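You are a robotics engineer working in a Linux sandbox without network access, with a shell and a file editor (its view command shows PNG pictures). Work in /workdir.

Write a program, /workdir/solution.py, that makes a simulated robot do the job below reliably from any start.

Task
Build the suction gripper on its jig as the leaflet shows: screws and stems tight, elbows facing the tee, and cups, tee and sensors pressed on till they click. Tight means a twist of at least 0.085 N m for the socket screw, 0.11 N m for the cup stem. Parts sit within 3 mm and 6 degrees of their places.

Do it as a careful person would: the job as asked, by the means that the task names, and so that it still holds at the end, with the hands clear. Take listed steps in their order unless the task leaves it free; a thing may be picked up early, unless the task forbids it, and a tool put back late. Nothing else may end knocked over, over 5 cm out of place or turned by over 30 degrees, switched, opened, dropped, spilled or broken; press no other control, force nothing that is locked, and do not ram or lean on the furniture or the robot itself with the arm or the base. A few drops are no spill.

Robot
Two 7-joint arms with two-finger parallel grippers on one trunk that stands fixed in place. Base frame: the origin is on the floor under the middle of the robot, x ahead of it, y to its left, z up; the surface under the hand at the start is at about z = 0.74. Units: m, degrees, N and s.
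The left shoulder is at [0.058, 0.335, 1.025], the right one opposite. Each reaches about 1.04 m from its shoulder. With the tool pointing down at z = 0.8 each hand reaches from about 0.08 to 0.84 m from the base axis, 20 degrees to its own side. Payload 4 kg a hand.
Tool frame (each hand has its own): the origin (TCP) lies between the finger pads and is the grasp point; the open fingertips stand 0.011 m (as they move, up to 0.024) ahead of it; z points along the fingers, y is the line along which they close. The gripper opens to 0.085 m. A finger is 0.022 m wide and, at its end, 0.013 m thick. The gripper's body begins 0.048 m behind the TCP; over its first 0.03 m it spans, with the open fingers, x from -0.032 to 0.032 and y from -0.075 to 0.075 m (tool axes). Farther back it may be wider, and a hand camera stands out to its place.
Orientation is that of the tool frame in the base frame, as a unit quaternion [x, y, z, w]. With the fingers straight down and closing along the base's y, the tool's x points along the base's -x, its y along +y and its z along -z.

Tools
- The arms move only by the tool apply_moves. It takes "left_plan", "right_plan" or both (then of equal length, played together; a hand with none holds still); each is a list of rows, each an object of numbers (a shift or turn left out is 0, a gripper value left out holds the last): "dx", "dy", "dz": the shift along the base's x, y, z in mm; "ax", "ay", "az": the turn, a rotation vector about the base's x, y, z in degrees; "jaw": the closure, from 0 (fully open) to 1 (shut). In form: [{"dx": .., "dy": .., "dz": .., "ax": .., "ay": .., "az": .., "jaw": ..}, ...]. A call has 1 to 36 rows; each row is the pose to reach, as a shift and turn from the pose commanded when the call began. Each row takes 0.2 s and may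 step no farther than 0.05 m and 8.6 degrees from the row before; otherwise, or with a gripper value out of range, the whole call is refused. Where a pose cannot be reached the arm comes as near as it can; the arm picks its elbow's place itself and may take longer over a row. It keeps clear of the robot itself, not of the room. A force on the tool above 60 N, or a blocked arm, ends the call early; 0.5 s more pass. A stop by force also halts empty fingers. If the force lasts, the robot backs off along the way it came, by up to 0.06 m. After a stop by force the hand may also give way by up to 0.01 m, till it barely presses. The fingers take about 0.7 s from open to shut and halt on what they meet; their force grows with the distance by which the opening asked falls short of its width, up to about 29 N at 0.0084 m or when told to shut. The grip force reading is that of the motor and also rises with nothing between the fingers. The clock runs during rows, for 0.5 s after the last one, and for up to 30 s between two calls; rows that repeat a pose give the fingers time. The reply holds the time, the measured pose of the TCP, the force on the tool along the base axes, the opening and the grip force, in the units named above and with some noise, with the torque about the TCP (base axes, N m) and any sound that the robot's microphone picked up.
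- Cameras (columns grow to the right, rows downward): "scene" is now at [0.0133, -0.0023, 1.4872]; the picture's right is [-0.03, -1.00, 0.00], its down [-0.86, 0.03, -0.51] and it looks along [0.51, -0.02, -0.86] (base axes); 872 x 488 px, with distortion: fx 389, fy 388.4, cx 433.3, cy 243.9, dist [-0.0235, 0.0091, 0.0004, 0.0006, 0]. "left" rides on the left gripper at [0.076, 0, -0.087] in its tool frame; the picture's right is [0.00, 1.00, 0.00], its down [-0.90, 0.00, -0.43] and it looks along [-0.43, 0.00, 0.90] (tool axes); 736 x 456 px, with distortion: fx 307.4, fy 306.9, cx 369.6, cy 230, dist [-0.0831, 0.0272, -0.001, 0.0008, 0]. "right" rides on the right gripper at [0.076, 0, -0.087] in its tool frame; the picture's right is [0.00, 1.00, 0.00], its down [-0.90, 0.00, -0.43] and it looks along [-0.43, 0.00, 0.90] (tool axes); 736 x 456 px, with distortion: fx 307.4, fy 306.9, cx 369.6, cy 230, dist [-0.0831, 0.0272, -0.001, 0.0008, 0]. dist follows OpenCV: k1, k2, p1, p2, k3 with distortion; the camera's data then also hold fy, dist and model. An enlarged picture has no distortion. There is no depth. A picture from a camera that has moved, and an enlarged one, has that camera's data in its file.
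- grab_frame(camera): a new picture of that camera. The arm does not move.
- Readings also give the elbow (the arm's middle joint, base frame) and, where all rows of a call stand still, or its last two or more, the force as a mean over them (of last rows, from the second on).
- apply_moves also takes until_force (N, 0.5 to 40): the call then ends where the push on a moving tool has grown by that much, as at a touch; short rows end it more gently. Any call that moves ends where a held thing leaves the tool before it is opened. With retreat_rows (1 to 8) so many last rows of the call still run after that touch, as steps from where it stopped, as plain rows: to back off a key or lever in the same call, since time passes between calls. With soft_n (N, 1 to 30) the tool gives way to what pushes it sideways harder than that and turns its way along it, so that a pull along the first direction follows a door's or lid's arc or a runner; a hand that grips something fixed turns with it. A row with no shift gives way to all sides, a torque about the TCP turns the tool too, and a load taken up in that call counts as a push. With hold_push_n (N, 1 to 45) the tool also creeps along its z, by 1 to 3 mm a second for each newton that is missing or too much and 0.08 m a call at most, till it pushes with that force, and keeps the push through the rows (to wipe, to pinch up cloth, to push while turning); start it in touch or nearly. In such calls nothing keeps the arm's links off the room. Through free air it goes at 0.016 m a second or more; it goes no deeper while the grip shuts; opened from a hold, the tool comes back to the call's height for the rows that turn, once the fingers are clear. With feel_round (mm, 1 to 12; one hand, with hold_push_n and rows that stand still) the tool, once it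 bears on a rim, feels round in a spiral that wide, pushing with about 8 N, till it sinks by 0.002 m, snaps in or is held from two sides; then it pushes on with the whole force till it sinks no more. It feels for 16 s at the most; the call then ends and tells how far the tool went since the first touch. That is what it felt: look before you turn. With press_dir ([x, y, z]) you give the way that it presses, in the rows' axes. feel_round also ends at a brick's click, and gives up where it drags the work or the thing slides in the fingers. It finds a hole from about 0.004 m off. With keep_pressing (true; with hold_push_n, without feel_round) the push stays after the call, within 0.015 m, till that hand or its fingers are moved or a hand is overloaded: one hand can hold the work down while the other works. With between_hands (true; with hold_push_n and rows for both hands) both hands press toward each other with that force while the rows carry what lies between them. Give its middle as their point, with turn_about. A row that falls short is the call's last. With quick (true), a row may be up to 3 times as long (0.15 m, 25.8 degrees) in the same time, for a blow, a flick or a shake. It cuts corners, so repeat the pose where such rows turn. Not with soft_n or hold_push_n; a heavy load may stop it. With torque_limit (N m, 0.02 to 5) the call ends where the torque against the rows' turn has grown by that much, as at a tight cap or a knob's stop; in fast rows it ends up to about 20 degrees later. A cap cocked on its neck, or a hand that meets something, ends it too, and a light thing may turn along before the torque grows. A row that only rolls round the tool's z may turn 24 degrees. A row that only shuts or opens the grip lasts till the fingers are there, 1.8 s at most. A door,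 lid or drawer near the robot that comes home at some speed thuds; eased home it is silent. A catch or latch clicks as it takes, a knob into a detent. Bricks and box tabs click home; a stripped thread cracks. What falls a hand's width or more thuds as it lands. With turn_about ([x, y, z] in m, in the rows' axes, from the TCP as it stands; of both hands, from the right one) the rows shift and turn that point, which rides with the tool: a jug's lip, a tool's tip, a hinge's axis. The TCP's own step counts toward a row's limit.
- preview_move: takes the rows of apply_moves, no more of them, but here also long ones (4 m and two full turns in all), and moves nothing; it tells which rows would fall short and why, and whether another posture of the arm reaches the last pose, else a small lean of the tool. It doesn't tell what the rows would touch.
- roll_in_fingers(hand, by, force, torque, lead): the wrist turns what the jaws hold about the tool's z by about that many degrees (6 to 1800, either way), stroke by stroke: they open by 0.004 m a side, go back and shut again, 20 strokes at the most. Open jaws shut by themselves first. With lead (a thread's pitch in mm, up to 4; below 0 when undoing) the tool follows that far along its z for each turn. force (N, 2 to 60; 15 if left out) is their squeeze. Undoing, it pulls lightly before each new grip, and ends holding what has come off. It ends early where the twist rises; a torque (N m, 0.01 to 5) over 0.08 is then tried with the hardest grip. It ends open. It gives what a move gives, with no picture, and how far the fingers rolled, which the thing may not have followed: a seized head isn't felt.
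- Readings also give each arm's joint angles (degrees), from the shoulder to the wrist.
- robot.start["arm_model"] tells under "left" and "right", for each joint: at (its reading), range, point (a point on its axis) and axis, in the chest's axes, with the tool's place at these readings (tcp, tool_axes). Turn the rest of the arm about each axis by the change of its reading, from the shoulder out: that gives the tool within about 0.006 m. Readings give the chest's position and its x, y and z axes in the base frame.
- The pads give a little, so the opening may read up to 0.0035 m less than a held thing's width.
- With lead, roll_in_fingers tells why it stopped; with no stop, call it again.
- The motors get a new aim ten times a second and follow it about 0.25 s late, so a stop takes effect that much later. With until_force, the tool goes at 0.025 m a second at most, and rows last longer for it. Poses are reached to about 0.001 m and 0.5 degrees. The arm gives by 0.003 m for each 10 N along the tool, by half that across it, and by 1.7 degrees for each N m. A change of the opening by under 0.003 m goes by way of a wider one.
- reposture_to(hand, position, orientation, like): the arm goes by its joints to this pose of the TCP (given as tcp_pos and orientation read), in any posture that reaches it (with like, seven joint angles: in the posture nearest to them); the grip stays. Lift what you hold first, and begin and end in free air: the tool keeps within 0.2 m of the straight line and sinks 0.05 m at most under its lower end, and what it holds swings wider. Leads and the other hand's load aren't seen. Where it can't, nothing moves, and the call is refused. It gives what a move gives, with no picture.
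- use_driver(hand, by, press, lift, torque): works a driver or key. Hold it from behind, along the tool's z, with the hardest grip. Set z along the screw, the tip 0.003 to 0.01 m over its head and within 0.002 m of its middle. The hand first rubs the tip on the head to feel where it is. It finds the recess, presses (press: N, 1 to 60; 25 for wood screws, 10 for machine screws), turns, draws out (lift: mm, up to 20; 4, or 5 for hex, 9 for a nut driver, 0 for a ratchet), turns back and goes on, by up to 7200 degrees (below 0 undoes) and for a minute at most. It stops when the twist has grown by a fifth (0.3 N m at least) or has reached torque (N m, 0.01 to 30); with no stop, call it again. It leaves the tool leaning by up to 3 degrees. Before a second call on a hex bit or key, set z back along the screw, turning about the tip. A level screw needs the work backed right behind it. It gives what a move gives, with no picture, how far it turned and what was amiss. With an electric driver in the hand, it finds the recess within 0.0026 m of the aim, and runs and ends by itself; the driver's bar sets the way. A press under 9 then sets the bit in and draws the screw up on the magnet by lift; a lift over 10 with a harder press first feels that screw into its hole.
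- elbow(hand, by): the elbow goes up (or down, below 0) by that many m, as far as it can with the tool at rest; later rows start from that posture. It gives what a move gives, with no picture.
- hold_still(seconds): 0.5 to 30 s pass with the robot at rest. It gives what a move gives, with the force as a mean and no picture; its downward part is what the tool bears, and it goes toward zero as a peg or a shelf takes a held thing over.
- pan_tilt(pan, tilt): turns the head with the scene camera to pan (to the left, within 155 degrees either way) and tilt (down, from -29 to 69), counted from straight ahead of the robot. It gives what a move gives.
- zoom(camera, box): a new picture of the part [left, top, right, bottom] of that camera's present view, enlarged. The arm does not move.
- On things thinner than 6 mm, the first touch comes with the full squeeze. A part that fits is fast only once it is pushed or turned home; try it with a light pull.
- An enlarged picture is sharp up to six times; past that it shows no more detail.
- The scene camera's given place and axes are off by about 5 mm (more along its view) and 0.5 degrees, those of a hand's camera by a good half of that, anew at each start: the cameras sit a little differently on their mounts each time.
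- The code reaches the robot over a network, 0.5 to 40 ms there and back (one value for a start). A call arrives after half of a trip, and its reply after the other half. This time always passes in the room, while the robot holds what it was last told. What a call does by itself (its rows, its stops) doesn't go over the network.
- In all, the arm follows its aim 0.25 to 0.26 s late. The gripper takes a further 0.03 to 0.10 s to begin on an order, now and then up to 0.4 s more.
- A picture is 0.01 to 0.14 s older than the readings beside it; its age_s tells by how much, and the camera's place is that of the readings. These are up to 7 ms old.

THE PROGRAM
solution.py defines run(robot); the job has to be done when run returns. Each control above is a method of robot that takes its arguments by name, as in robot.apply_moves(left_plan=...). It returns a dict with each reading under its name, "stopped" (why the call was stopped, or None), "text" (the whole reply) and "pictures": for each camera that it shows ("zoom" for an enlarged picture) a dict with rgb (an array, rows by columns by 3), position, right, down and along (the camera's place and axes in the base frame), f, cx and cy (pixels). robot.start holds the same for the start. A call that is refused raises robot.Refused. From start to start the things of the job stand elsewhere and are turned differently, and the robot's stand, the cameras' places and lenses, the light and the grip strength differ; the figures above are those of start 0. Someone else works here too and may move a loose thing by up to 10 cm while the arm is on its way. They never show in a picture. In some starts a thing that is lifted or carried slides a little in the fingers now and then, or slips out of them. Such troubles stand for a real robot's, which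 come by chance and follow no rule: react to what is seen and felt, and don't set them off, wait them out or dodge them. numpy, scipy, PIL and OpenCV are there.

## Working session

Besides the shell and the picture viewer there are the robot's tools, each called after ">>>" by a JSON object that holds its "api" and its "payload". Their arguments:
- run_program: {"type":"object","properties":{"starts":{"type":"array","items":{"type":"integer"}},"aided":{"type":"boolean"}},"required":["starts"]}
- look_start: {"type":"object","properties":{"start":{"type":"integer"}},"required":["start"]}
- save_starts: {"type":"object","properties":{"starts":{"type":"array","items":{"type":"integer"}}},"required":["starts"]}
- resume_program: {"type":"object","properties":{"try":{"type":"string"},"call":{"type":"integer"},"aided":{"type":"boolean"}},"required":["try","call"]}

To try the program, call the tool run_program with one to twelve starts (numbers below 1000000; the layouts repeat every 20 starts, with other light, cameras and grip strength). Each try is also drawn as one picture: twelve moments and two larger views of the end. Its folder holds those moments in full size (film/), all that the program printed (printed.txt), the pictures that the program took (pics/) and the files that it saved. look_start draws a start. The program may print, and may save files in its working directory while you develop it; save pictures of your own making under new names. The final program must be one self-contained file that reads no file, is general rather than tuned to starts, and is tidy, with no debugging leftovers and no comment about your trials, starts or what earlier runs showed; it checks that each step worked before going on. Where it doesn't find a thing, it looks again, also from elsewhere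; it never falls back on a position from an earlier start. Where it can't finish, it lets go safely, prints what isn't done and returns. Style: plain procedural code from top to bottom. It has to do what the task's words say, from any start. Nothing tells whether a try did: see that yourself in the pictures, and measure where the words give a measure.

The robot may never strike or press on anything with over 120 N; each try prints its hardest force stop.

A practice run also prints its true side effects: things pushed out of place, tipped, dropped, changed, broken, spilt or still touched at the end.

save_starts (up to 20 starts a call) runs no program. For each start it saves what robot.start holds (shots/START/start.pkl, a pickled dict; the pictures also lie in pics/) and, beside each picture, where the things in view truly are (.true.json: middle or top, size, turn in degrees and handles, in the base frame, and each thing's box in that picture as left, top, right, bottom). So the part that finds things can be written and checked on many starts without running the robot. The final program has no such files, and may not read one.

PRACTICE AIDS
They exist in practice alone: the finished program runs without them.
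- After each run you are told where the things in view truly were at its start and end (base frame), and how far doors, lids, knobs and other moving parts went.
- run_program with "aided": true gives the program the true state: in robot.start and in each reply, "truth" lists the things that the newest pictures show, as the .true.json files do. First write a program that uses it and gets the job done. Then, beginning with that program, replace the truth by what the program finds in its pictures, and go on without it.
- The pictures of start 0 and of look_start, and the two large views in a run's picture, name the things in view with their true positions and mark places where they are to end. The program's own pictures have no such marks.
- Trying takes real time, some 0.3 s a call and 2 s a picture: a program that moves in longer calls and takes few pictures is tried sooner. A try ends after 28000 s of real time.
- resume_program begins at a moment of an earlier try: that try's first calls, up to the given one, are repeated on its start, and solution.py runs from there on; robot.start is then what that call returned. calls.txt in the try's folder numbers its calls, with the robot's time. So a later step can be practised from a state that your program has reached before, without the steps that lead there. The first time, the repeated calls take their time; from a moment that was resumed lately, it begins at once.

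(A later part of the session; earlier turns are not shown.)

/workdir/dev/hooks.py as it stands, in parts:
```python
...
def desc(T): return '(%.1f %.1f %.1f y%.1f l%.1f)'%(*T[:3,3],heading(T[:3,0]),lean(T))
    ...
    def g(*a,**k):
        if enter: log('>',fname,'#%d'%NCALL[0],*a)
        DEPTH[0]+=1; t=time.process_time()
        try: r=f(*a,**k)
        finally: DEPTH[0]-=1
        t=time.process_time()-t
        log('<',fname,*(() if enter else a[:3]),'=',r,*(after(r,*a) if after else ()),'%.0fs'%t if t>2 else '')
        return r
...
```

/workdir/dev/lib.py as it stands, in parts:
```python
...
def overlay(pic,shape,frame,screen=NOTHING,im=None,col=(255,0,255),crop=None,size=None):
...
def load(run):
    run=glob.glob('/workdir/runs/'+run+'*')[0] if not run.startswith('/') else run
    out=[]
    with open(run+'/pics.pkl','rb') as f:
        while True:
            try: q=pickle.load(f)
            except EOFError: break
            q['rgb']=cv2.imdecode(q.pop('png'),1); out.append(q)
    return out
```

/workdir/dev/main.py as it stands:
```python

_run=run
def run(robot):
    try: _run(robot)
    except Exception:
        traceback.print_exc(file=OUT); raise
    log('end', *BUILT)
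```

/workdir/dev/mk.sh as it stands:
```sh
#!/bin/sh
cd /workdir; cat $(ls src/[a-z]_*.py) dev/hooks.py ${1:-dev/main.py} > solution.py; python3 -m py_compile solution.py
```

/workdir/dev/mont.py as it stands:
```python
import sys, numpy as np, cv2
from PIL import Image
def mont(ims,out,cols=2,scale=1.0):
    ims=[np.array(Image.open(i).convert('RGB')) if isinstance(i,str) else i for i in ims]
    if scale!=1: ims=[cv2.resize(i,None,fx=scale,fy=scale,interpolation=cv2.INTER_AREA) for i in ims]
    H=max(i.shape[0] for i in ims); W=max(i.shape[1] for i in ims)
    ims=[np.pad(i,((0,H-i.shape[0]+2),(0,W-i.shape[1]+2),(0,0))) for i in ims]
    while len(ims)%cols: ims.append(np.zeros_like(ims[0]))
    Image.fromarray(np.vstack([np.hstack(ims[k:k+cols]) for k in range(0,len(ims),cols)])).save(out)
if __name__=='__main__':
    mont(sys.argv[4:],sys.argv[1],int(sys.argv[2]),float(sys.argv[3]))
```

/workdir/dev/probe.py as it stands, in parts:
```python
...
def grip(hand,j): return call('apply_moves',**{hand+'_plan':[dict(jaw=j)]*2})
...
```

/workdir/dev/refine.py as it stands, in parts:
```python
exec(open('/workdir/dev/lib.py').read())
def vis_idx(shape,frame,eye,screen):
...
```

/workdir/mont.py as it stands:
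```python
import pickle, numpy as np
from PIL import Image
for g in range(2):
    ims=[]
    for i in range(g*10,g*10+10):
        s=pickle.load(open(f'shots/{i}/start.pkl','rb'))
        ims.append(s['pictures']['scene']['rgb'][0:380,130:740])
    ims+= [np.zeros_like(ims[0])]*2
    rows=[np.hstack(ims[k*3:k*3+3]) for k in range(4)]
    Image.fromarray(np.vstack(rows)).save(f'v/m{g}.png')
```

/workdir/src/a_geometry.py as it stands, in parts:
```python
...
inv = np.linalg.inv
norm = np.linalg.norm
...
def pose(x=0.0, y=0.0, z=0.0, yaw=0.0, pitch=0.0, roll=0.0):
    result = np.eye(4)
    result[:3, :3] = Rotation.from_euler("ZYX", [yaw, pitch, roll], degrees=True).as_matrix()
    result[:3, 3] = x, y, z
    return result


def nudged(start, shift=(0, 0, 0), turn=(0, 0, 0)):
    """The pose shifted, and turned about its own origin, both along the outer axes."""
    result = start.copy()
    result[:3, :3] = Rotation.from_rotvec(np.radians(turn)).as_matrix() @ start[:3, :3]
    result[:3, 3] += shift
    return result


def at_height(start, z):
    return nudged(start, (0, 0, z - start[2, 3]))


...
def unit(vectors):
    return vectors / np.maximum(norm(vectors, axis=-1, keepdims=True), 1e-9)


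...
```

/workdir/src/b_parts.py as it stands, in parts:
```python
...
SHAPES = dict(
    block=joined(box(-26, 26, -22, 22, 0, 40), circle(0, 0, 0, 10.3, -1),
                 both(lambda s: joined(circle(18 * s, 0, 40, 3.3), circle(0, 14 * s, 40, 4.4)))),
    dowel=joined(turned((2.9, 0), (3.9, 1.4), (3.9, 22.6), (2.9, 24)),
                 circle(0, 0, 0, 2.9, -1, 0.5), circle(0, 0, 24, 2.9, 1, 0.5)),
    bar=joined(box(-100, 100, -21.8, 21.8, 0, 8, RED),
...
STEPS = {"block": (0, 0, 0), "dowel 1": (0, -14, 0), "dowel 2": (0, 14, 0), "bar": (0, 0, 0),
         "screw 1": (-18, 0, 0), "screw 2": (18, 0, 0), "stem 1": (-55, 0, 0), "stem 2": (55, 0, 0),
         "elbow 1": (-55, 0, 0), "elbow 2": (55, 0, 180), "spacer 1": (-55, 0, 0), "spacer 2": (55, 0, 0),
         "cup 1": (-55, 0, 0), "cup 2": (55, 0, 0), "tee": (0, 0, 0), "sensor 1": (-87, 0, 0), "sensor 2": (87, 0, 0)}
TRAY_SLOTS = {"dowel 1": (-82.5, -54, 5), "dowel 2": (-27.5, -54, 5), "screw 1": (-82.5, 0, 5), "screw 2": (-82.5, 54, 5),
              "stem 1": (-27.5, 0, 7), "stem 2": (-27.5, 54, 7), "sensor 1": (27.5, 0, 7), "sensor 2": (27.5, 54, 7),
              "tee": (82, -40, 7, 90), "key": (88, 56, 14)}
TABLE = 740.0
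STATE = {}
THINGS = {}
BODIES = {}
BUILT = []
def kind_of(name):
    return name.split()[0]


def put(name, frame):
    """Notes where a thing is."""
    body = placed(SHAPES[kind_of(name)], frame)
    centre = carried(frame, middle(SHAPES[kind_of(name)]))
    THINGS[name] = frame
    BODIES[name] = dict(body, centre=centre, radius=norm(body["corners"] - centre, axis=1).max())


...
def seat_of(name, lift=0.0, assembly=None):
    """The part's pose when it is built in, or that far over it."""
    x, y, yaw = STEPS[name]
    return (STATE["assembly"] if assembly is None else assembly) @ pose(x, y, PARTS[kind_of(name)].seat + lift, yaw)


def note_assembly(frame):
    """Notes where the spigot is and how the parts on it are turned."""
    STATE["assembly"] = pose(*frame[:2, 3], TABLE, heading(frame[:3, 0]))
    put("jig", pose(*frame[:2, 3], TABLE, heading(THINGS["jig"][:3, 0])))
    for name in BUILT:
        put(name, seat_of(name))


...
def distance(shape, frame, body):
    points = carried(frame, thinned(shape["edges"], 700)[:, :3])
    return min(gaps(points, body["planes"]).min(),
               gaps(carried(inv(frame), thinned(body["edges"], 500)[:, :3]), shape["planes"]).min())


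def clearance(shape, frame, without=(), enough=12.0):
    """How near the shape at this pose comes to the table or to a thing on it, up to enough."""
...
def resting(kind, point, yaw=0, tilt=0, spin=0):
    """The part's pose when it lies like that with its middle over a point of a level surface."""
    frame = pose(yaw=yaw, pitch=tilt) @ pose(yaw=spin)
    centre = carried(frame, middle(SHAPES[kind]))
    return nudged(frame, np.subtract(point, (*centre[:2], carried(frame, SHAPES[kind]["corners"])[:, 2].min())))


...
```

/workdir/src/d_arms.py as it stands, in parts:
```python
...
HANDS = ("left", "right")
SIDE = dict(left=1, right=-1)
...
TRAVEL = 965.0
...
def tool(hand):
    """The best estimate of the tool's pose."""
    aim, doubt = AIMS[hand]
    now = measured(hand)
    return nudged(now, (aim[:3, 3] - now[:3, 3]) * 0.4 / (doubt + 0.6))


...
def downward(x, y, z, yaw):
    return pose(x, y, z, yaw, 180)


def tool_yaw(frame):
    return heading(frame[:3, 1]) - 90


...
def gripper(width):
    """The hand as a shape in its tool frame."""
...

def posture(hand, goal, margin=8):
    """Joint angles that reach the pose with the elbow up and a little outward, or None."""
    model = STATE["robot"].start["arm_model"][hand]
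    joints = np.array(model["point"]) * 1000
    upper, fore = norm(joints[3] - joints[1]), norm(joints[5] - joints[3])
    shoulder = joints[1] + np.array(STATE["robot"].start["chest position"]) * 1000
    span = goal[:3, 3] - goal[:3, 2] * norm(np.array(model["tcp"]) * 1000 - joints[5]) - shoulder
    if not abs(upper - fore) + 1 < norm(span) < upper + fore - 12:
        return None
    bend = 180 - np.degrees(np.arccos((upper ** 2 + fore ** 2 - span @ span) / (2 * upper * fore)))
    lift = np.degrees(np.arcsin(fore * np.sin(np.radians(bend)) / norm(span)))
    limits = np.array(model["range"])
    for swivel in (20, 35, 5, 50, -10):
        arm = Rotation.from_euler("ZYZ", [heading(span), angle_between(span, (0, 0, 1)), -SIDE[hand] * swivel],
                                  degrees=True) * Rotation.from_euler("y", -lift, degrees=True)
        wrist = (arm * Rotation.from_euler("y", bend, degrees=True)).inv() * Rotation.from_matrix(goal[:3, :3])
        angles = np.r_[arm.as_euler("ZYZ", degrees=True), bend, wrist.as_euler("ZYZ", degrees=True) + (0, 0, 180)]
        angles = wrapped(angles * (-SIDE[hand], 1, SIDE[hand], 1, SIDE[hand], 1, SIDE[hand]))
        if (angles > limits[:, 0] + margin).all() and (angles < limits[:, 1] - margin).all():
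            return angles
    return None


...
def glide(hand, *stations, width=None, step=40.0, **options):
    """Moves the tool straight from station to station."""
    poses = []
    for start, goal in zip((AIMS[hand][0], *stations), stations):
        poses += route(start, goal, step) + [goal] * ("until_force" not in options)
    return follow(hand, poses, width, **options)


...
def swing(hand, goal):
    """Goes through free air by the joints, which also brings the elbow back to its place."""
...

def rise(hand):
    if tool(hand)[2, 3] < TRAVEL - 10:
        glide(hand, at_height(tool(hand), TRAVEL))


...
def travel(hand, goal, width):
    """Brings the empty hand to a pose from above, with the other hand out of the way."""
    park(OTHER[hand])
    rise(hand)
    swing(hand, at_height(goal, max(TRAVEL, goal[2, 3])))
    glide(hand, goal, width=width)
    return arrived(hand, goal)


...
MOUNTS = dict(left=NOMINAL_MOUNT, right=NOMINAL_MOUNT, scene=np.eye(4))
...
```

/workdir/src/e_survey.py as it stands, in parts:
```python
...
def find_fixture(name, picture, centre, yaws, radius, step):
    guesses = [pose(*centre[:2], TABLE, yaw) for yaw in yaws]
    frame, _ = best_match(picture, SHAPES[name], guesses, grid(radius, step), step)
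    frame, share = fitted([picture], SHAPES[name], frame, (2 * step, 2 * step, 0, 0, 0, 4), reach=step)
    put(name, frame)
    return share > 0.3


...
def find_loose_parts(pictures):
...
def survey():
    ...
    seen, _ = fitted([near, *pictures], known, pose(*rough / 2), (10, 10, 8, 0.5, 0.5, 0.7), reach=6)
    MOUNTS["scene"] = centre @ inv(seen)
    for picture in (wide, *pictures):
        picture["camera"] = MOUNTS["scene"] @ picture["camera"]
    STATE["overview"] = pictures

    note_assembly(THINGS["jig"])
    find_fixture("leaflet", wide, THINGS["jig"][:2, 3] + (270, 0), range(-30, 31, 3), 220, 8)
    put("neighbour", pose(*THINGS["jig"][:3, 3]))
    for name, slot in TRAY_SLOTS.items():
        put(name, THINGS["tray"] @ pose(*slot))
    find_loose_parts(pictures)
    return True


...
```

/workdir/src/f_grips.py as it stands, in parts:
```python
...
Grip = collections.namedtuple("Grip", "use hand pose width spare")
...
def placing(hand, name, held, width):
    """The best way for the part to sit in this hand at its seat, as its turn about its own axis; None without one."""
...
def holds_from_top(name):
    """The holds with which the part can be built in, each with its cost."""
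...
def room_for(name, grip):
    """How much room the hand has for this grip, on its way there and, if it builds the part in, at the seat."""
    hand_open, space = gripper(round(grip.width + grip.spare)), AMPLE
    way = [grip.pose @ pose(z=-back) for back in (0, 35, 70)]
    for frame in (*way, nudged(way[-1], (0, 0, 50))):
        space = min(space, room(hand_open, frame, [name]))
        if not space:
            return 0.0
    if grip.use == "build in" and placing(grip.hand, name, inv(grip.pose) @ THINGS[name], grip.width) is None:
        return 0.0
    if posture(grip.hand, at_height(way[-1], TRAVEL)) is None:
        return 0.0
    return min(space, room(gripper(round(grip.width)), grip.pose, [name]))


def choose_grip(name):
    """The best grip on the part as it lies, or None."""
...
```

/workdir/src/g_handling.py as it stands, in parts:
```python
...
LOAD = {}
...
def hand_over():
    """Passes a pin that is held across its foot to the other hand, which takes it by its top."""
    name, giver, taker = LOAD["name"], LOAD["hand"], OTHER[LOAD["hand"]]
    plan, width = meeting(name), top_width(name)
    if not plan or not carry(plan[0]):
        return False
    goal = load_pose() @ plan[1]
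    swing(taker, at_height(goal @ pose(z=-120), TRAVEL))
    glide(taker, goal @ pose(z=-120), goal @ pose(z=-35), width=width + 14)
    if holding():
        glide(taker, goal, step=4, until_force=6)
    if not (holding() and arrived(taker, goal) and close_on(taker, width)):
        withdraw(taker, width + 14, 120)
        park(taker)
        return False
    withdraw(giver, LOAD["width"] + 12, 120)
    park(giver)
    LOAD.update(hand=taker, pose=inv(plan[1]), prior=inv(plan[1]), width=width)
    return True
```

```bash
cd /workdir && python3 - <<'EOF'
import json,pickle
print(open('shots/0/pics/000_scene.true.json').read()[:1500] if False else '')
import glob; print(glob.glob('shots/0/**',recursive=True))
t=json.load(open(glob.glob('shots/0/**/*scene*.true.json',recursive=True)[0]))
for x in (t if isinstance(t,list) else t['things']): print(x)
s=pickle.load(open('shots/0/start.pkl','rb')); print(s.keys())
EOF
```

```text
['shots/0/', 'shots/0/start.pkl', 'shots/0/pics', 'shots/0/pics/000_scene.png', 'shots/0/pics/000_left.json', 'shots/0/pics/000_left.png', 'shots/0/pics/000_scene.json', 'shots/0/pics/000_scene.true.json', 'shots/0/pics/000_right.true.json', 'shots/0/pics/000_right.png', 'shots/0/pics/000_left.true.json', 'shots/0/pics/000_right.json']
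{'name': 'head block', 'centre': [0.432, -0.237, 0.76], 'size': [0.052, 0.044, 0.04], 'yaw': -149.0, 'tilt': 0, 'foot_top_z': [0.74, 0.78], 'box': [518, 234, 554, 270]}
{'name': 'cross bar', 'centre': [0.561, 0.036, 0.76], 'size': [0.2, 0.044, 0.008], 'yaw': -108.0, 'tilt': 0, 'foot_top_z': [0.756, 0.764], 'box': [365, 189, 453, 225]}
{'name': 'dowel pin', 'centre': [0.408, 0.215, 0.757], 'size': [0.008, 0.008, 0.024], 'yaw': -93.0, 'tilt': 0, 'foot_top_z': [0.745, 0.769], 'box': [322, 264, 327, 271]}
{'name': 'banjo elbow', 'centre': [0.314, 0.04, 0.746], 'size': [0.032, 0.018, 0.013], 'yaw': 118.0, 'tilt': 0, 'foot_top_z': [0.74, 0.753], 'box': [399, 303, 415, 316]}
{'name': 'brass spacer', 'centre': [0.313, -0.008, 0.745], 'size': [0.016, 0.016, 0.01], 'yaw': -120.0, 'tilt': 0, 'foot_top_z': [0.74, 0.75], 'box': [428, 305, 435, 314]}
{'name': 'dowel pin', 'centre': [0.463, 0.211, 0.757], 'size': [0.008, 0.008, 0.024], 'yaw': -93.0, 'tilt': 0, 'foot_top_z': [0.745, 0.769], 'box': [326, 242, 332, 249]}
{'name': 'banjo elbow', 'centre': [0.601, -0.137, 0.746], 'size': [0.032, 0.018, 0.013], 'yaw': -100.0, 'tilt': 0, 'foot_top_z': [0.74, 0.753], 'box': [475, 190, 488, 199]}
{'name': 'brass spacer', 'centre': [0.642, 0.105, 0.745], 'size': [0.016, 0.016, 0.01], 'yaw': 146.0, 'tilt': 0, 'foot_top_z': [0.74, 0.75], 'box': [379, 181, 385, 188]}
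{'name': 'socket screw', 'centre': [0.414, 0.322, 0.755], 'size': [0.01, 0.01, 0.02], 'yaw': -93.0, 'tilt': 0, 'foot_top_z': [0.745, 0.765], 'box': [271, 263, 277, 269]}
{'name': 'socket screw', 'centre': [0.411, 0.269, 0.755], 'size': [0.01, 0.01, 0.02], 'yaw': -93.0, 'tilt': 0, 'foot_top_z': [0.745, 0.765], 'box': [296, 263, 302, 270]}
{'name': 'cup stem', 'centre': [0.469, 0.319, 0.772], 'size': [0.017, 0.02, 0.05], 'yaw': -93.0, 'tilt': 0, 'foot_top_z': [0.747, 0.797], 'box': [273, 234, 286, 249]}
{'name': 'cup stem', 'centre': [0.466, 0.265, 0.772], 'size': [0.017, 0.02, 0.05], 'yaw': -93.0, 'tilt': 0, 'foot_top_z': [0.747, 0.797], 'box': [298, 234, 309, 250]}
{'name': 'suction cup', 'centre': [0.538, -0.176, 0.749], 'size': [0.022, 0.021, 0.018], 'yaw': -25.0, 'tilt': 0, 'foot_top_z': [0.74, 0.758], 'box': [497, 210, 507, 220]}
{'name': 'suction cup', 'centre': [0.344, -0.277, 0.749], 'size': [0.022, 0.021, 0.018], 'yaw': 108.0, 'tilt': 0, 'foot_top_z': [0.74, 0.758], 'box': [556, 284, 567, 296]}
{'name': 'plate sensor', 'centre': [0.524, 0.316, 0.773], 'size': [0.012, 0.012, 0.053], 'yaw': -93.0, 'tilt': 0, 'foot_top_z': [0.747, 0.8], 'box': [278, 211, 290, 227]}
{'name': 'plate sensor', 'centre': [0.521, 0.262, 0.773], 'size': [0.012, 0.012, 0.053], 'yaw': -93.0, 'tilt': 0, 'foot_top_z': [0.747, 0.8], 'box': [302, 211, 312, 228]}
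dict_keys(['stopped', 'text', 'clock', 'left_tcp_pos', 'left_orientation', 'left_wrist_force', 'left_ft_torque', 'left_opening', 'left_gripper_force', 'left_joint angles', 'left_elbow', 'right_tcp_pos', 'right_orientation', 'right_wrist_force', 'right_ft_torque', 'right_opening', 'right_gripper_force', 'right_joint angles', 'right_elbow', 'chest position', 'chest axes', 'head pan, tilt', 'pictures'])
```

```bash
cd /workdir && cat >> dev/lib.py <<'EOF'
class FakeRobot:
    class Refused(Exception): pass
    start={'arm_model':pickle.load(open('/workdir/runs/016_start0/arm.pkl','rb')),'chest position':[0.0006,0.0002,1.0254],'pictures':pickle.load(open('/workdir/shots/0/start.pkl','rb'))['pictures']}
STATE['robot']=FakeRobot()
def restore(p):
    THINGS.clear();BODIES.clear();LOAD.clear();BUILT[:]=p['built'];LOAD.update(p['load'])
    for n,T in p['things'].items(): put(n,T)
    STATE['assembly']=p['assembly'];STATE['reading']=p['reading'];MOUNTS[p['source']]=p['mount']
    if 'jig' in THINGS: STATE["views"] = [THINGS["jig"][:3, 3] + (55, y, 0) for y in (-270, 0, 270)]
EOF
cat > dev/t1.py <<'EOF'
exec(open('/workdir/dev/lib.py').read())
# planner dry run on surveyed layouts
def layout(n):
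    P=load('017_start%d/'%n); THINGS.clear();BODIES.clear();BUILT.clear()
    wide,near=P[4],P[5]; pics=P[6:8]
    t=time.time()
    a=find_fixture("jig", near, (450, 0), range(60, 121, 5), 260, 6)
    b=find_fixture("tray", near, THINGS["jig"][:2, 3] + (40, 230), range(-44, 45, 4), 150, 6)
    STATE["views"] = [THINGS["jig"][:3, 3] + (55, y, 0) for y in (-270, 0, 270)]
    note_assembly(THINGS['jig'])
    c=find_fixture("leaflet", wide, THINGS["jig"][:2, 3] + (270, 0), range(-30, 31, 3), 220, 8)
    put("neighbour", pose(*THINGS["jig"][:3, 3]))
    for name, slot in TRAY_SLOTS.items(): put(name, THINGS["tray"] @ pose(*slot))
    t1=time.time()-t; t=time.time()
    find_loose_parts(pics)
    T=json.load(open('shots/%d/pics/000_scene.true.json'%n)); T=T if isinstance(T,list) else T['things']
    errs=[]
    for name in STEPS:
        if name in TRAY_SLOTS: continue
        if name not in THINGS: errs.append(name+' MISSING'); continue
        c=[x for x in T if x['name'].endswith(kind_of(name))]
        errs.append('%s %.0f'%(name,min([norm(np.array(x['centre'][:2])*1000-BODIES[name]['centre'][:2]) for x in c]+[999])))
    print(n,a,b,'%.0fs %.0fs'%(t1,time.time()-t),*errs,sep=' | ')
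for n in map(int,sys.argv[1:]):
    layout(n); out=[]
    for name in STEPS:
        if name not in THINGS: BUILT.append(name); put(name,seat_of(name)); continue
        t=time.time(); g=choose_grip(name)
        if g is None: out.append('%s NONE'%name)
        else:
            held=inv(g.pose)@THINGS[name]; turn=placing(g.hand,name,held,g.width) if g.use=='build in' else None
            out.append('%s:%s %s w%.1f s%d r%.1f t%s %.1fs'%(name,g.use[0],g.hand[0],g.width,g.spare,room_for(name,g),turn,time.time()-t))
        BUILT.append(name); put(name,seat_of(name))
    print('   ',' | '.join(out))
EOF
python3 dev/t1.py 0 1
```

```text
Traceback (most recent call last):
  File "/workdir/dev/t1.py", line 25, in <module>
    layout(n); out=[]
    ~~~~~~^^^
  File "/workdir/dev/t1.py", line 4, in layout
    P=load('017_start%d/'%n); THINGS.clear();BODIES.clear();BUILT.clear()
  File "<string>", line 26, in load
FileNotFoundError: [Errno 2] No such file or directory: '/workdir/runs/017_start0/film/pics.pkl'
```

```bash
cd /workdir && sed -i "s|run=glob.glob('/workdir/runs/'+run+'\*')\[0\] if not run.startswith('/') else run|run=sorted(glob.glob('/workdir/runs/'+run) or glob.glob('/workdir/runs/'+run+'*'))[0] if not run.startswith('/') else run|" dev/lib.py && sed -i "s|'017_start%d/'|'017_start%d'|" dev/t1.py && python3 dev/t1.py 0 1
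```

```text
0 | True | True | 2s 22s | block 13 | bar 13 | elbow 1 14 | elbow 2 12 | spacer 1 11 | spacer 2 13 | cup 1 12 | cup 2 13
    block:b r w44.0 s14 r4.5 t0 0.1s | dowel 1:b l w7.8 s14 r4.5 t255 0.1s | dowel 2:b l w7.8 s14 r4.5 t300 0.1s | bar:b l w43.6 s14 r4.5 t0 0.0s | screw 1:b l w9.6 s14 r4.5 t285 0.2s | screw 2:b l w9.6 s14 r4.5 t195 0.1s | stem 1:b l w8.9 s14 r4.5 t255 0.1s | stem 2:b l w8.9 s14 r4.5 t240 0.0s | elbow 1:b r w32.0 s14 r4.5 t0 0.1s | elbow 2:b l w32.0 s14 r3.7 t0 0.3s | spacer 1:b l w16.0 s14 r4.2 t330 0.1s | spacer 2:b l w16.0 s14 r4.5 t210 0.1s | cup 1:b l w22.0 s14 r4.5 t270 0.1s | cup 2:b r w22.0 s14 r4.5 t330 0.1s | tee:b l w14.0 s14 r4.5 t180 0.1s | sensor 1:b l w11.9 s14 r4.5 t195 0.3s | sensor 2:b l w11.9 s14 r4.5 t180 0.2s
1 | True | True | 1s 23s | block 7 | bar 9 | elbow 1 8 | elbow 2 7 | spacer 1 8 | spacer 2 247 | cup 1 7 | cup 2 8
    block:s r w44.0 s14 r4.5 tNone 0.4s | dowel 1:b l w7.8 s14 r4.5 t270 0.1s | dowel 2:b l w7.8 s14 r4.5 t315 0.1s | bar:b r w43.6 s14 r4.5 t0 0.0s | screw 1:b l w9.6 s14 r4.5 t285 0.1s | screw 2:b l w9.6 s14 r4.5 t285 0.1s | stem 1:b l w8.9 s14 r4.5 t270 0.1s | stem 2:b l w8.9 s14 r4.5 t255 0.0s | elbow 1:b r w32.0 s14 r4.5 t0 0.0s | elbow 2:b r w32.0 s14 r4.5 t0 0.0s | spacer 1:b l w16.0 s14 r4.5 t195 0.1s | spacer 2 NONE | cup 1:b r w22.0 s14 r4.5 t345 0.1s | cup 2:b r w22.0 s14 r4.5 t0 0.1s | tee:b l w14.0 s14 r4.5 t180 0.0s | sensor 1:b l w11.9 s14 r4.5 t330 0.2s | sensor 2:b l w11.9 s14 r4.5 t180 0.3s
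```

```bash
cd /workdir && (python3 dev/t1.py 2 3 4 5 6 > /tmp/a.txt & python3 dev/t1.py 7 8 9 10 11 > /tmp/b.txt; wait; cat /tmp/a.txt /tmp/b.txt | sed -E 's/ [0-9.]+s( \||$)/ |/g; s/ s14//g; s/ r4.5//g; s/ t[0-9]+//g; s/ w[0-9.]+//g')
```

```text
2 | True | True | 2s | block 6 | bar 5 | elbow 1 5 | elbow 2 6 | spacer 1 5 | spacer 2 5 | cup 1 5 | cup 2 6
    block:s r tNone | dowel 1:b r | dowel 2:b l | bar:b l | screw 1:b r | screw 2 NONE | stem 1:b l | stem 2:b l | elbow 1:s l tNone | elbow 2:b r | spacer 1:b l | spacer 2:b r | cup 1:s l r1.6 tNone | cup 2:b l | tee:b l | sensor 1:b l | sensor 2:b l |
3 | True | True | 3s | block 4 | bar 3 | elbow 1 5 | elbow 2 5 | spacer 1 5 | spacer 2 4 | cup 1 6 | cup 2 4
    block:b r | dowel 1:b l | dowel 2:b l | bar:s l tNone | screw 1:b l | screw 2:b l | stem 1:b l | stem 2:b l | elbow 1:b r | elbow 2:b l r4.1 | spacer 1:b r | spacer 2:b r | cup 1:b r | cup 2:b r | tee:b l | sensor 1:b l | sensor 2:b l |
4 | True | True | 3s | block 4 | bar 1 | elbow 1 3 | elbow 2 2 | spacer 1 3 | spacer 2 2 | cup 1 3 | cup 2 3
    block:b r | dowel 1:b l | dowel 2:b l | bar:b l | screw 1:b l | screw 2:b l | stem 1:b l | stem 2:b l | elbow 1:b r | elbow 2:b l | spacer 1:b l | spacer 2:b r | cup 1:b r | cup 2:b r | tee:b l | sensor 1:b l | sensor 2:b l |
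5 | True | True | 3s | block 4 | bar 7 | elbow 1 7 | elbow 2 6 | spacer 1 5 | spacer 2 190 | cup 1 9 | cup 2 9
    block:b l | dowel 1:b l | dowel 2:b l | bar:b r | screw 1:b l | screw 2:b l | stem 1:b l | stem 2:b l | elbow 1:b r | elbow 2:b l | spacer 1:b l | spacer 2 NONE | cup 1:b r | cup 2:b r | tee:b l | sensor 1:b l | sensor 2:b l |
6 | True | True | 2s | block 5 | bar 3 | elbow 1 4 | elbow 2 5 | spacer 1 4 | spacer 2 4 | cup 1 5 | cup 2 4
    block:b r | dowel 1:b l | dowel 2:b l | bar:b l | screw 1:b l | screw 2 NONE | stem 1:b l | stem 2:b l | elbow 1:b l r4.4 | elbow 2:b r | spacer 1:b l | spacer 2:b r | cup 1:b r | cup 2:b r r4.4 | tee:b l | sensor 1:b l | sensor 2:b l |
7 | True | True | 1s | block 10 | bar 11 | elbow 1 11 | elbow 2 11 | spacer 1 11 | spacer 2 11 | cup 1 12 | cup 2 11
    block:b r | dowel 1:b l | dowel 2:b l | bar:b l | screw 1:b l | screw 2:b l | stem 1:b l | stem 2:b l | elbow 1:b r | elbow 2:b r | spacer 1:s r tNone | spacer 2:b r | cup 1:b r | cup 2:b r | tee:b l | sensor 1:b l | sensor 2:b l |
8 | True | True | 1s | block 2 | bar 2 | elbow 1 4 | elbow 2 13 | spacer 1 2 | spacer 2 2 | cup 1 2 | cup 2 1
    block:b r | dowel 1:b l | dowel 2:b l | bar:b l r3.2 | screw 1:b r | screw 2:b r | stem 1:b l | stem 2:b r | elbow 1 NONE | elbow 2:b l | spacer 1:b l | spacer 2:b r | cup 1:b r | cup 2:b l | tee:b l | sensor 1:b l | sensor 2:b l |
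9 | True | True | 2s | block 14 | bar 13 | elbow 1 13 | elbow 2 12 | spacer 1 11 | spacer 2 15 | cup 1 12 | cup 2 11
    block:b r | dowel 1:b l | dowel 2:b l | bar:b l | screw 1:b l | screw 2:b r | stem 1:b l | stem 2:b l | elbow 1:b r | elbow 2:b l | spacer 1:s r tNone | spacer 2:b r | cup 1:b r | cup 2:b l | tee:b l | sensor 1:b l | sensor 2:b l |
10 | True | True | 1s | block 11 | bar 11 | elbow 1 11 | elbow 2 12 | spacer 1 8 | spacer 2 9 | cup 1 9 | cup 2 10
    block:b r | dowel 1:b r | dowel 2:b l | bar:b l | screw 1:b r | screw 2 NONE | stem 1:b l | stem 2:s l tNone | elbow 1:b r | elbow 2:b r | spacer 1:b l | spacer 2:b r | cup 1:b r | cup 2:b r | tee:b l | sensor 1:b l | sensor 2:b l |
11 | True | True | 3s | block 5 | bar 1 | elbow 1 4 | elbow 2 3 | spacer 1 5 | spacer 2 4 | cup 1 6 | cup 2 5
    block:b l | dowel 1:b l | dowel 2:b l | bar:b l | screw 1:b r | screw 2:b r | stem 1:b l | stem 2:b l | elbow 1:b r | elbow 2:b l | spacer 1:b r | spacer 2:b r | cup 1:b r | cup 2:b l | tee:b l | sensor 1:b l | sensor 2:b l |
```

```bash
cd /workdir && cat > dev/t2.py <<'EOF'
exec(open('/workdir/dev/t1.py').read().split('for n in map')[0])
layout(1)
P=load('017_start1')
ims=[]
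for p in P[6:8]:
    im=p['rgb'].copy()
    for n in THINGS:
        if n!='neighbour': im=overlay(p,SHAPES[kind_of(n)],THINGS[n],im=im)
    ims.append(im)
mont(ims,'v/a.png',1)
print(desc(THINGS['block']),desc(THINGS['spacer 2']))
for c,h in holds_from_top('block'):
    for hand in HANDS:
        g=Grip('build in',hand,*h,14)
        print(c,hand,desc(h[0]),h[1],posture(hand,h[0],15),room_for('block',g), [round(clearance(gripper(58),h[0]@pose(z=-b),['block']),1) for b in (0,35,70)])
EOF
python3 dev/t2.py | head -12
```

```text
1 | True | True | 1s 24s | block 7 | bar 9 | elbow 1 8 | elbow 2 7 | spacer 1 8 | spacer 2 247 | cup 1 7 | cup 2 8
(362.6 -299.1 740.0) yaw 176.8 lean 0.0 (549.3 205.0 755.0) yaw -0.0 lean 0.0
0 left (362.6 -299.1 784.1) yaw -3.2 lean 180.0 44.00000000000006 [ 59.49  71.55 -21.03  32.38  20.36  78.06 -67.64] 0.0 [12.0, 12.0, 12.0]
0 right (362.6 -299.1 784.1) yaw -3.2 lean 180.0 44.00000000000006 None 4.5 [12.0, 12.0, 12.0]
75 left (357.6 -298.9 784.1) yaw -3.2 lean 180.0 44.00000000000006 [ 59.63  71.   -21.1   33.71  20.42  77.36 -68.27] 0.0 [12.0, 12.0, 12.0]
75 right (357.6 -298.9 784.1) yaw -3.2 lean 180.0 44.00000000000006 None 4.5 [12.0, 12.0, 12.0]
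75 left (367.6 -299.4 784.1) yaw -3.2 lean 180.0 44.00000000000006 [ 59.36  72.12 -20.96  30.97  20.31  78.81 -67.  ] 0.0 [12.0, 12.0, 12.0]
75 right (367.6 -299.4 784.1) yaw -3.2 lean 180.0 44.00000000000006 None 4.5 [12.0, 12.0, 12.0]
0 left (362.6 -299.1 782.7) yaw 86.8 lean 180.0 52.000000000000114 [  59.48   71.63  -21.03   32.45   20.38   77.92 -157.66] 0.0 [12.0, 12.0, 12.0]
0 right (362.6 -299.1 782.7) yaw 86.8 lean 180.0 52.000000000000114 None 4.5 [12.0, 12.0, 12.0]
75 left (362.4 -304.1 782.7) yaw 86.8 lean 180.0 52.000000000000114 [  60.09   72.68  -20.9    29.86   20.28   79.29 -157.32] 0.0 [12.0, 12.0, 12.0]
75 right (362.4 -304.1 782.7) yaw 86.8 lean 180.0 52.000000000000114 None 4.5 [12.0, 12.0, 12.0]
```

```bash
cd /workdir && python3 - <<'EOF'
import re
s=open('src/d_arms.py').read()
s=s.replace('''def posture(hand, goal, margin=8):
    """Joint angles that reach the pose with the elbow up and a little outward, or None."""''','''def posture(hand, goal, margin=8):
    """Joint angles that reach the pose with the elbow up and a little outward and a margin for the wrist, or None."""''')
s=s.replace('''    limits = np.array(model["range"])
''','''    limits = np.array(model["range"]) + np.outer((4, 4, 4, 2, 4, 4, margin), (1, -1))
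''').replace("(angles > limits[:, 0] + margin).all() and (angles < limits[:, 1] - margin).all()","(angles > limits[:, 0]).all() and (angles < limits[:, 1]).all()")
open('src/d_arms.py','w').write(s)
EOF
cat > dev/t3.py <<'EOF'
exec(open('/workdir/dev/lib.py').read())
m=STATE['robot'].start['arm_model']['left']; print(np.array(m['point'])*1000,m['tcp'],m['range'])
for z in (765,965):
  print(z)
  for x in range(760,200,-40):
    print(x,''.join('.' if posture('left',downward(x,y,z,90)) is None else '#' for y in range(600,-520,-20)))
EOF
python3 dev/t3.py
cat > dev/t1.py <<'EOF'
exec(open('/workdir/dev/lib.py').read())
import os
def layout(n):
    THINGS.clear();BODIES.clear();BUILT.clear()
    T=json.load(open('shots/%d/pics/000_scene.true.json'%n)); T=T if isinstance(T,list) else T['things']
    if n<12:
        f='/tmp/lay%d.pkl'%n
        if not os.path.exists(f):
            P=load('017_start%d'%n); wide,near=P[4],P[5]
            find_fixture("jig", near, (450, 0), range(60, 121, 5), 260, 6)
            find_fixture("tray", near, THINGS["jig"][:2, 3] + (40, 230), range(-44, 45, 4), 150, 6)
            find_fixture("leaflet", wide, THINGS["jig"][:2, 3] + (270, 0), range(-30, 31, 3), 220, 8)
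            pickle.dump(dict(THINGS),open(f,'wb'))
        for k,v in pickle.load(open(f,'rb')).items(): put(k,v)
    STATE["views"] = [THINGS["jig"][:3, 3] + (55, y, 0) for y in (-270, 0, 270)]
    note_assembly(THINGS['jig']); put("neighbour", pose(*THINGS["jig"][:3, 3]))
    for name, slot in TRAY_SLOTS.items(): put(name, THINGS["tray"] @ pose(*slot))
    for name in STEPS:
        if name in TRAY_SLOTS: continue
        c=[x for x in T if x['name'].endswith(kind_of(name))]; i=int(name[-1])-1 if name[-1].isdigit() else 0
        if i>=len(c): continue
        x=c[i]; put(name,resting(kind_of(name),(x['centre'][0]*1000,x['centre'][1]*1000,x['foot_top_z'][0]*1000),x['yaw']))
    if 'bar' in THINGS: put('rest',at_height(THINGS['bar'],TABLE))
if __name__=='__main__' and len(sys.argv)>1:
  for n in map(int,sys.argv[1:]):
    layout(n); out=[]
    for name in STEPS:
        if name in THINGS:
            g=choose_grip(name)
            if g is None: out.append('%s NONE %s'%(name,desc(THINGS[name])))
            elif g.use!='build in' or room_for(name,g)<4 or g.spare<14: out.append('%s:%s %s w%.1f s%d r%.1f %s'%(name,g.use[0],g.hand[0],g.width,g.spare,room_for(name,g),desc(THINGS[name])))
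        BUILT.append(name); put(name,seat_of(name))
    print(n,desc(THINGS['jig']),' | '.join(out))
EOF
python3 dev/t1.py 0 1 2 3 4 5 6 7 8 9 10 11
```

```text
[[  60.   330.  -128.4]
 [  58.3  335.1    0. ]
 [ 166.6  378.8  175.1]
 [ 274.9  411.   352.7]
 [ 450.8  310.5  303.1]
 [ 541.2  262.1  276.7]
 [ 541.2  261.9  109.2]] [0.5412, 0.2619, -0.0328] [[-175.0, 175.0], [-126.0, 126.0], [-175.0, 175.0], [2.0, 145.0], [-175.0, 175.0], [-117.0, 117.0], [-175.0, 175.0]]
765
760 .....#################..................................
720 ############################............................
680 ################################........................
640 ###################################.....................
600 ######################################..................
560 ########################################................
520 #########################################...............
480 ###########################################.............
440 ############################################............
400 ##############################################..........
360 ###############################################.........
320 ###############################################.........
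280 ########............############################........
240 #####.................###########################.......
965
760 ........................................................
720 ......###############...................................
680 ###########################.............................
640 ###############################.........................
600 ##################################......................
560 #####################################...................
520 #######################################.................
480 ########################################................
440 ##########################################..............
400 ###########################################.............
360 ############################################............
320 #############################################...........
280 ##############################################..........
240 ##############################################..........
0 (398.7 50.1 740.0) yaw 90.0 lean 0.0 elbow 1:s r w12.6 s7 r4.5 (317.3 33.8 740.0) yaw 118.0 lean 0.0
1 (458.7 -92.7 740.0) yaw 90.3 lean 0.0 
2 (411.0 -4.8 740.0) yaw 90.3 lean 0.0 elbow 1:s r w18.0 s14 r4.5 (382.6 -139.0 740.0) yaw -121.0 lean 0.0
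3 (513.0 46.9 740.0) yaw 90.4 lean 0.0 bar:s l w43.6 s14 r4.5 (679.0 38.0 756.0) yaw -89.0 lean 0.0
4 (412.8 48.8 740.0) yaw 90.2 lean 0.0 
5 (465.4 -0.4 740.0) yaw 90.4 lean 0.0 
6 (460.0 3.2 740.0) yaw 90.0 lean 0.0 
7 (457.9 9.1 740.0) yaw 90.1 lean 0.0 spacer 2:s r w16.0 s14 r4.5 (472.0 -132.0 740.0) yaw 36.0 lean 0.0
8 (362.4 -49.7 740.0) yaw 89.9 lean 0.0 bar:b l w43.6 s14 r2.2 (469.0 -66.0 756.0) yaw -95.0 lean 0.0
9 (450.8 -54.4 740.0) yaw 89.8 lean 0.0 spacer 2:s r w16.0 s14 r4.5 (462.0 -193.0 740.0) yaw 98.0 lean 0.0
10 (351.9 51.9 740.0) yaw 90.2 lean 0.0 
11 (413.1 -2.0 740.0) yaw 90.6 lean 0.0 elbow 1:b l w32.0 s7 r4.5 (495.4 -75.2 740.0) yaw -77.0 lean 0.0
```

```bash
cd /workdir && cat > dev/t2.py <<'EOF'
import sys; sys.argv=sys.argv[:1]
exec(open('/workdir/dev/t1.py').read())
def why(n,name):
    layout(n)
    for k in STEPS:
        if k==name: break
        BUILT.append(k); put(k,seat_of(k))
    print(n,name,desc(THINGS[name]),'leaflet',desc(THINGS['leaflet']))
    for c,h in holds_from_top(name):
        if c or not h: continue
        for hand in HANDS:
            if posture(hand,h[0],15) is None: continue
            sh=gripper(round(h[1]+7))
            near={k:round(float(distance(sh,h[0],b)),1) for k,b in BODIES.items() if k!=name and distance(sh,h[0],b)<5}
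            print(hand,'yaw %.0f w %.0f'%(tool_yaw(h[0]),h[1]),near,placing(hand,name,inv(h[0])@THINGS[name],h[1]),posture(hand,at_height(h[0],TRAVEL)) is not None)
why(3,'bar'); why(0,'elbow 1'); why(2,'elbow 1')
EOF
python3 dev/t2.py
```

```text
3 bar (679.0 38.0 756.0) yaw -89.0 lean 0.0 leaflet (779.3 48.5 740.0) yaw -1.8 lean 0.0
left yaw -89 w 44 {} 0 False
left yaw -269 w 44 {} 180 False
0 elbow 1 (317.3 33.8 740.0) yaw 118.0 lean 0.0 leaflet (697.4 -2.6 740.0) yaw 11.1 lean 0.0
left yaw -242 w 18 {'jig': -6.4, 'dowel 2': -12.7, 'screw 1': -3.0, 'block': -19.4, 'bar': -16.2} 0 True
right yaw -242 w 18 {'jig': -6.4, 'dowel 2': -12.7, 'screw 1': -3.0, 'block': -19.4, 'bar': -16.2} 0 True
left yaw -152 w 32 {'jig': -1.2, 'stem 2': 0.9, 'bar': -4.2, 'spacer 1': 4.9} 0 True
right yaw -152 w 32 {'jig': -1.2, 'stem 2': 0.9, 'bar': -4.2, 'spacer 1': 4.9} 0 True
left yaw -62 w 18 {'jig': -6.4, 'dowel 2': -12.7, 'screw 1': -3.0, 'block': -19.4, 'bar': -16.2} 0 True
right yaw -62 w 18 {'jig': -6.4, 'dowel 2': -12.7, 'screw 1': -3.0, 'block': -19.4, 'bar': -16.2} 0 True
left yaw 28 w 32 {'jig': -1.2, 'block': -2.0, 'bar': -4.2, 'spacer 1': 4.9} 0 True
right yaw 28 w 32 {'jig': -1.2, 'block': -2.0, 'bar': -4.2, 'spacer 1': 4.9} 0 True
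2 elbow 1 (382.6 -139.0 740.0) yaw -121.0 lean 0.0 leaflet (699.5 -111.3 740.0) yaw -8.7 lean 0.0
left yaw -121 w 18 {'stem 1': -10.2, 'bar': -5.1} 0 True
right yaw -121 w 18 {'stem 1': -10.2, 'bar': -5.1} 0 True
left yaw -31 w 32 {'jig': 4.3, 'bar': -17.0} 0 True
right yaw -31 w 32 {'jig': 4.3, 'bar': -17.0} 0 True
left yaw 59 w 18 {'bar': -8.3} 0 True
right yaw 59 w 18 {'bar': -8.3} 0 True
left yaw -211 w 32 {'bar': -17.0} 0 True
right yaw -211 w 32 {'bar': -17.0} 0 True
```

```bash
cd /workdir && python3 - <<'EOF'
s=open('src/d_arms.py').read()
s=s.replace('''def rise(hand):
    if tool(hand)[2, 3] < TRAVEL - 10:
        glide(hand, at_height(tool(hand), TRAVEL))
''','''def aloft(hand, frame):
    """The pose at the height for travel, drawn in toward the robot as far as the arm's reach demands."""
    frame = at_height(frame, max(TRAVEL, frame[2, 3]))
    inward = unit(np.array([60, 335 * SIDE[hand], frame[2, 3]]) - frame[:3, 3])
    nearer = (nudged(frame, inward * step) for step in range(0, 91, 15))
    return next((near for near in nearer if posture(hand, near, 0) is not None), frame)


def rise(hand):
    if tool(hand)[2, 3] < TRAVEL - 10:
        glide(hand, aloft(hand, tool(hand)))
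''').replace("swing(hand, at_height(goal, max(TRAVEL, goal[2, 3])))","swing(hand, aloft(hand, goal))")
open('src/d_arms.py','w').write(s)
s=open('src/f_grips.py').read()
s=s.replace("posture(grip.hand, at_height(way[-1], TRAVEL)) is None","posture(grip.hand, aloft(grip.hand, way[-1])) is None")
open('src/f_grips.py','w').write(s)
s=open('src/g_handling.py').read()
s=s.replace("swing(taker, at_height(goal @ pose(z=-120), TRAVEL))","swing(taker, aloft(taker, goal @ pose(z=-120)))")
open('src/g_handling.py','w').write(s)
EOF
python3 dev/t1.py 3 && dev/mk.sh
```

```text
3 (513.0 46.9 740.0) yaw 90.4 lean 0.0 
```

>>> {"api": "run_program", "payload": {"starts": [0], "aided": true}}

```text
start 0: the program ran to its end; ended at 2372 s after 1311 calls; force stops 0; side effects: none; picture: runs/020_start0/film.png
truly, at the start (base frame, m): head block middle [0.432, -0.237, 0.76], turned -149.0 degrees; cross bar middle [0.561, 0.036, 0.76], turned -108.0 degrees; dowel pin middle [0.408, 0.215, 0.757], turned -93.0 degrees; banjo elbow middle [0.314, 0.04, 0.746], turned 118.0 degrees; brass spacer middle [0.313, -0.008, 0.745], turned -120.0 degrees; dowel pin middle [0.463, 0.211, 0.757], turned -93.0 degrees; banjo elbow middle [0.601, -0.137, 0.746], turned -100.0 degrees; brass spacer middle [0.642, 0.105, 0.745], turned 146.0 degrees; socket screw middle [0.414, 0.322, 0.755], turned -93.0 degrees; socket screw middle [0.411, 0.269, 0.755], turned -93.0 degrees; cup stem middle [0.469, 0.319, 0.772], turned -93.0 degrees; cup stem middle [0.466, 0.265, 0.772], turned -93.0 degrees; suction cup middle [0.538, -0.176, 0.749], turned -25.0 degrees; suction cup middle [0.344, -0.277, 0.749], turned 108.0 degrees; plate sensor middle [0.524, 0.316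, 0.773], turned -93.0 degrees; plate sensor middle [0.521, 0.262, 0.773], turned -93.0 degrees
truly, at the end (base frame, m): head block middle [0.41, 0.05, 0.802], turned -92.0 degrees; cross bar middle [0.41, 0.051, 0.826], turned -91.0 degrees; dowel pin middle [0.424, 0.05, 0.822], turned -103.0 degrees; banjo elbow middle [0.411, 0.099, 0.849], turned -91.0 degrees; brass spacer middle [0.409, -0.004, 0.86], turned -62.0 degrees; dowel pin middle [0.396, 0.051, 0.822], turned -65.0 degrees; banjo elbow middle [0.409, 0.003, 0.849], turned 88.0 degrees; brass spacer middle [0.411, 0.106, 0.86], turned 156.0 degrees; socket screw middle [0.411, 0.068, 0.826], turned -17.0 degrees; socket screw middle [0.41, 0.032, 0.826], turned 74.0 degrees; cup stem middle [0.411, 0.106, 0.848], turned -120.0 degrees; cup stem middle [0.409, -0.004, 0.848], turned -119.0 degrees; suction cup middle [0.538, -0.176, 0.749], turned -25.0 degrees; suction cup middle [0.344, -0.277, 0.749], turned 108.0 degrees; plate sensor middle [0.524, 0.316, 0.773], turned -93.0 degrees; plate sensor middle [0.521, 0.262, 0.773], turned -93.0 degrees
Not built in: spacer 2, cup 1, cup 2, tee, sensor 1, sensor 2
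```

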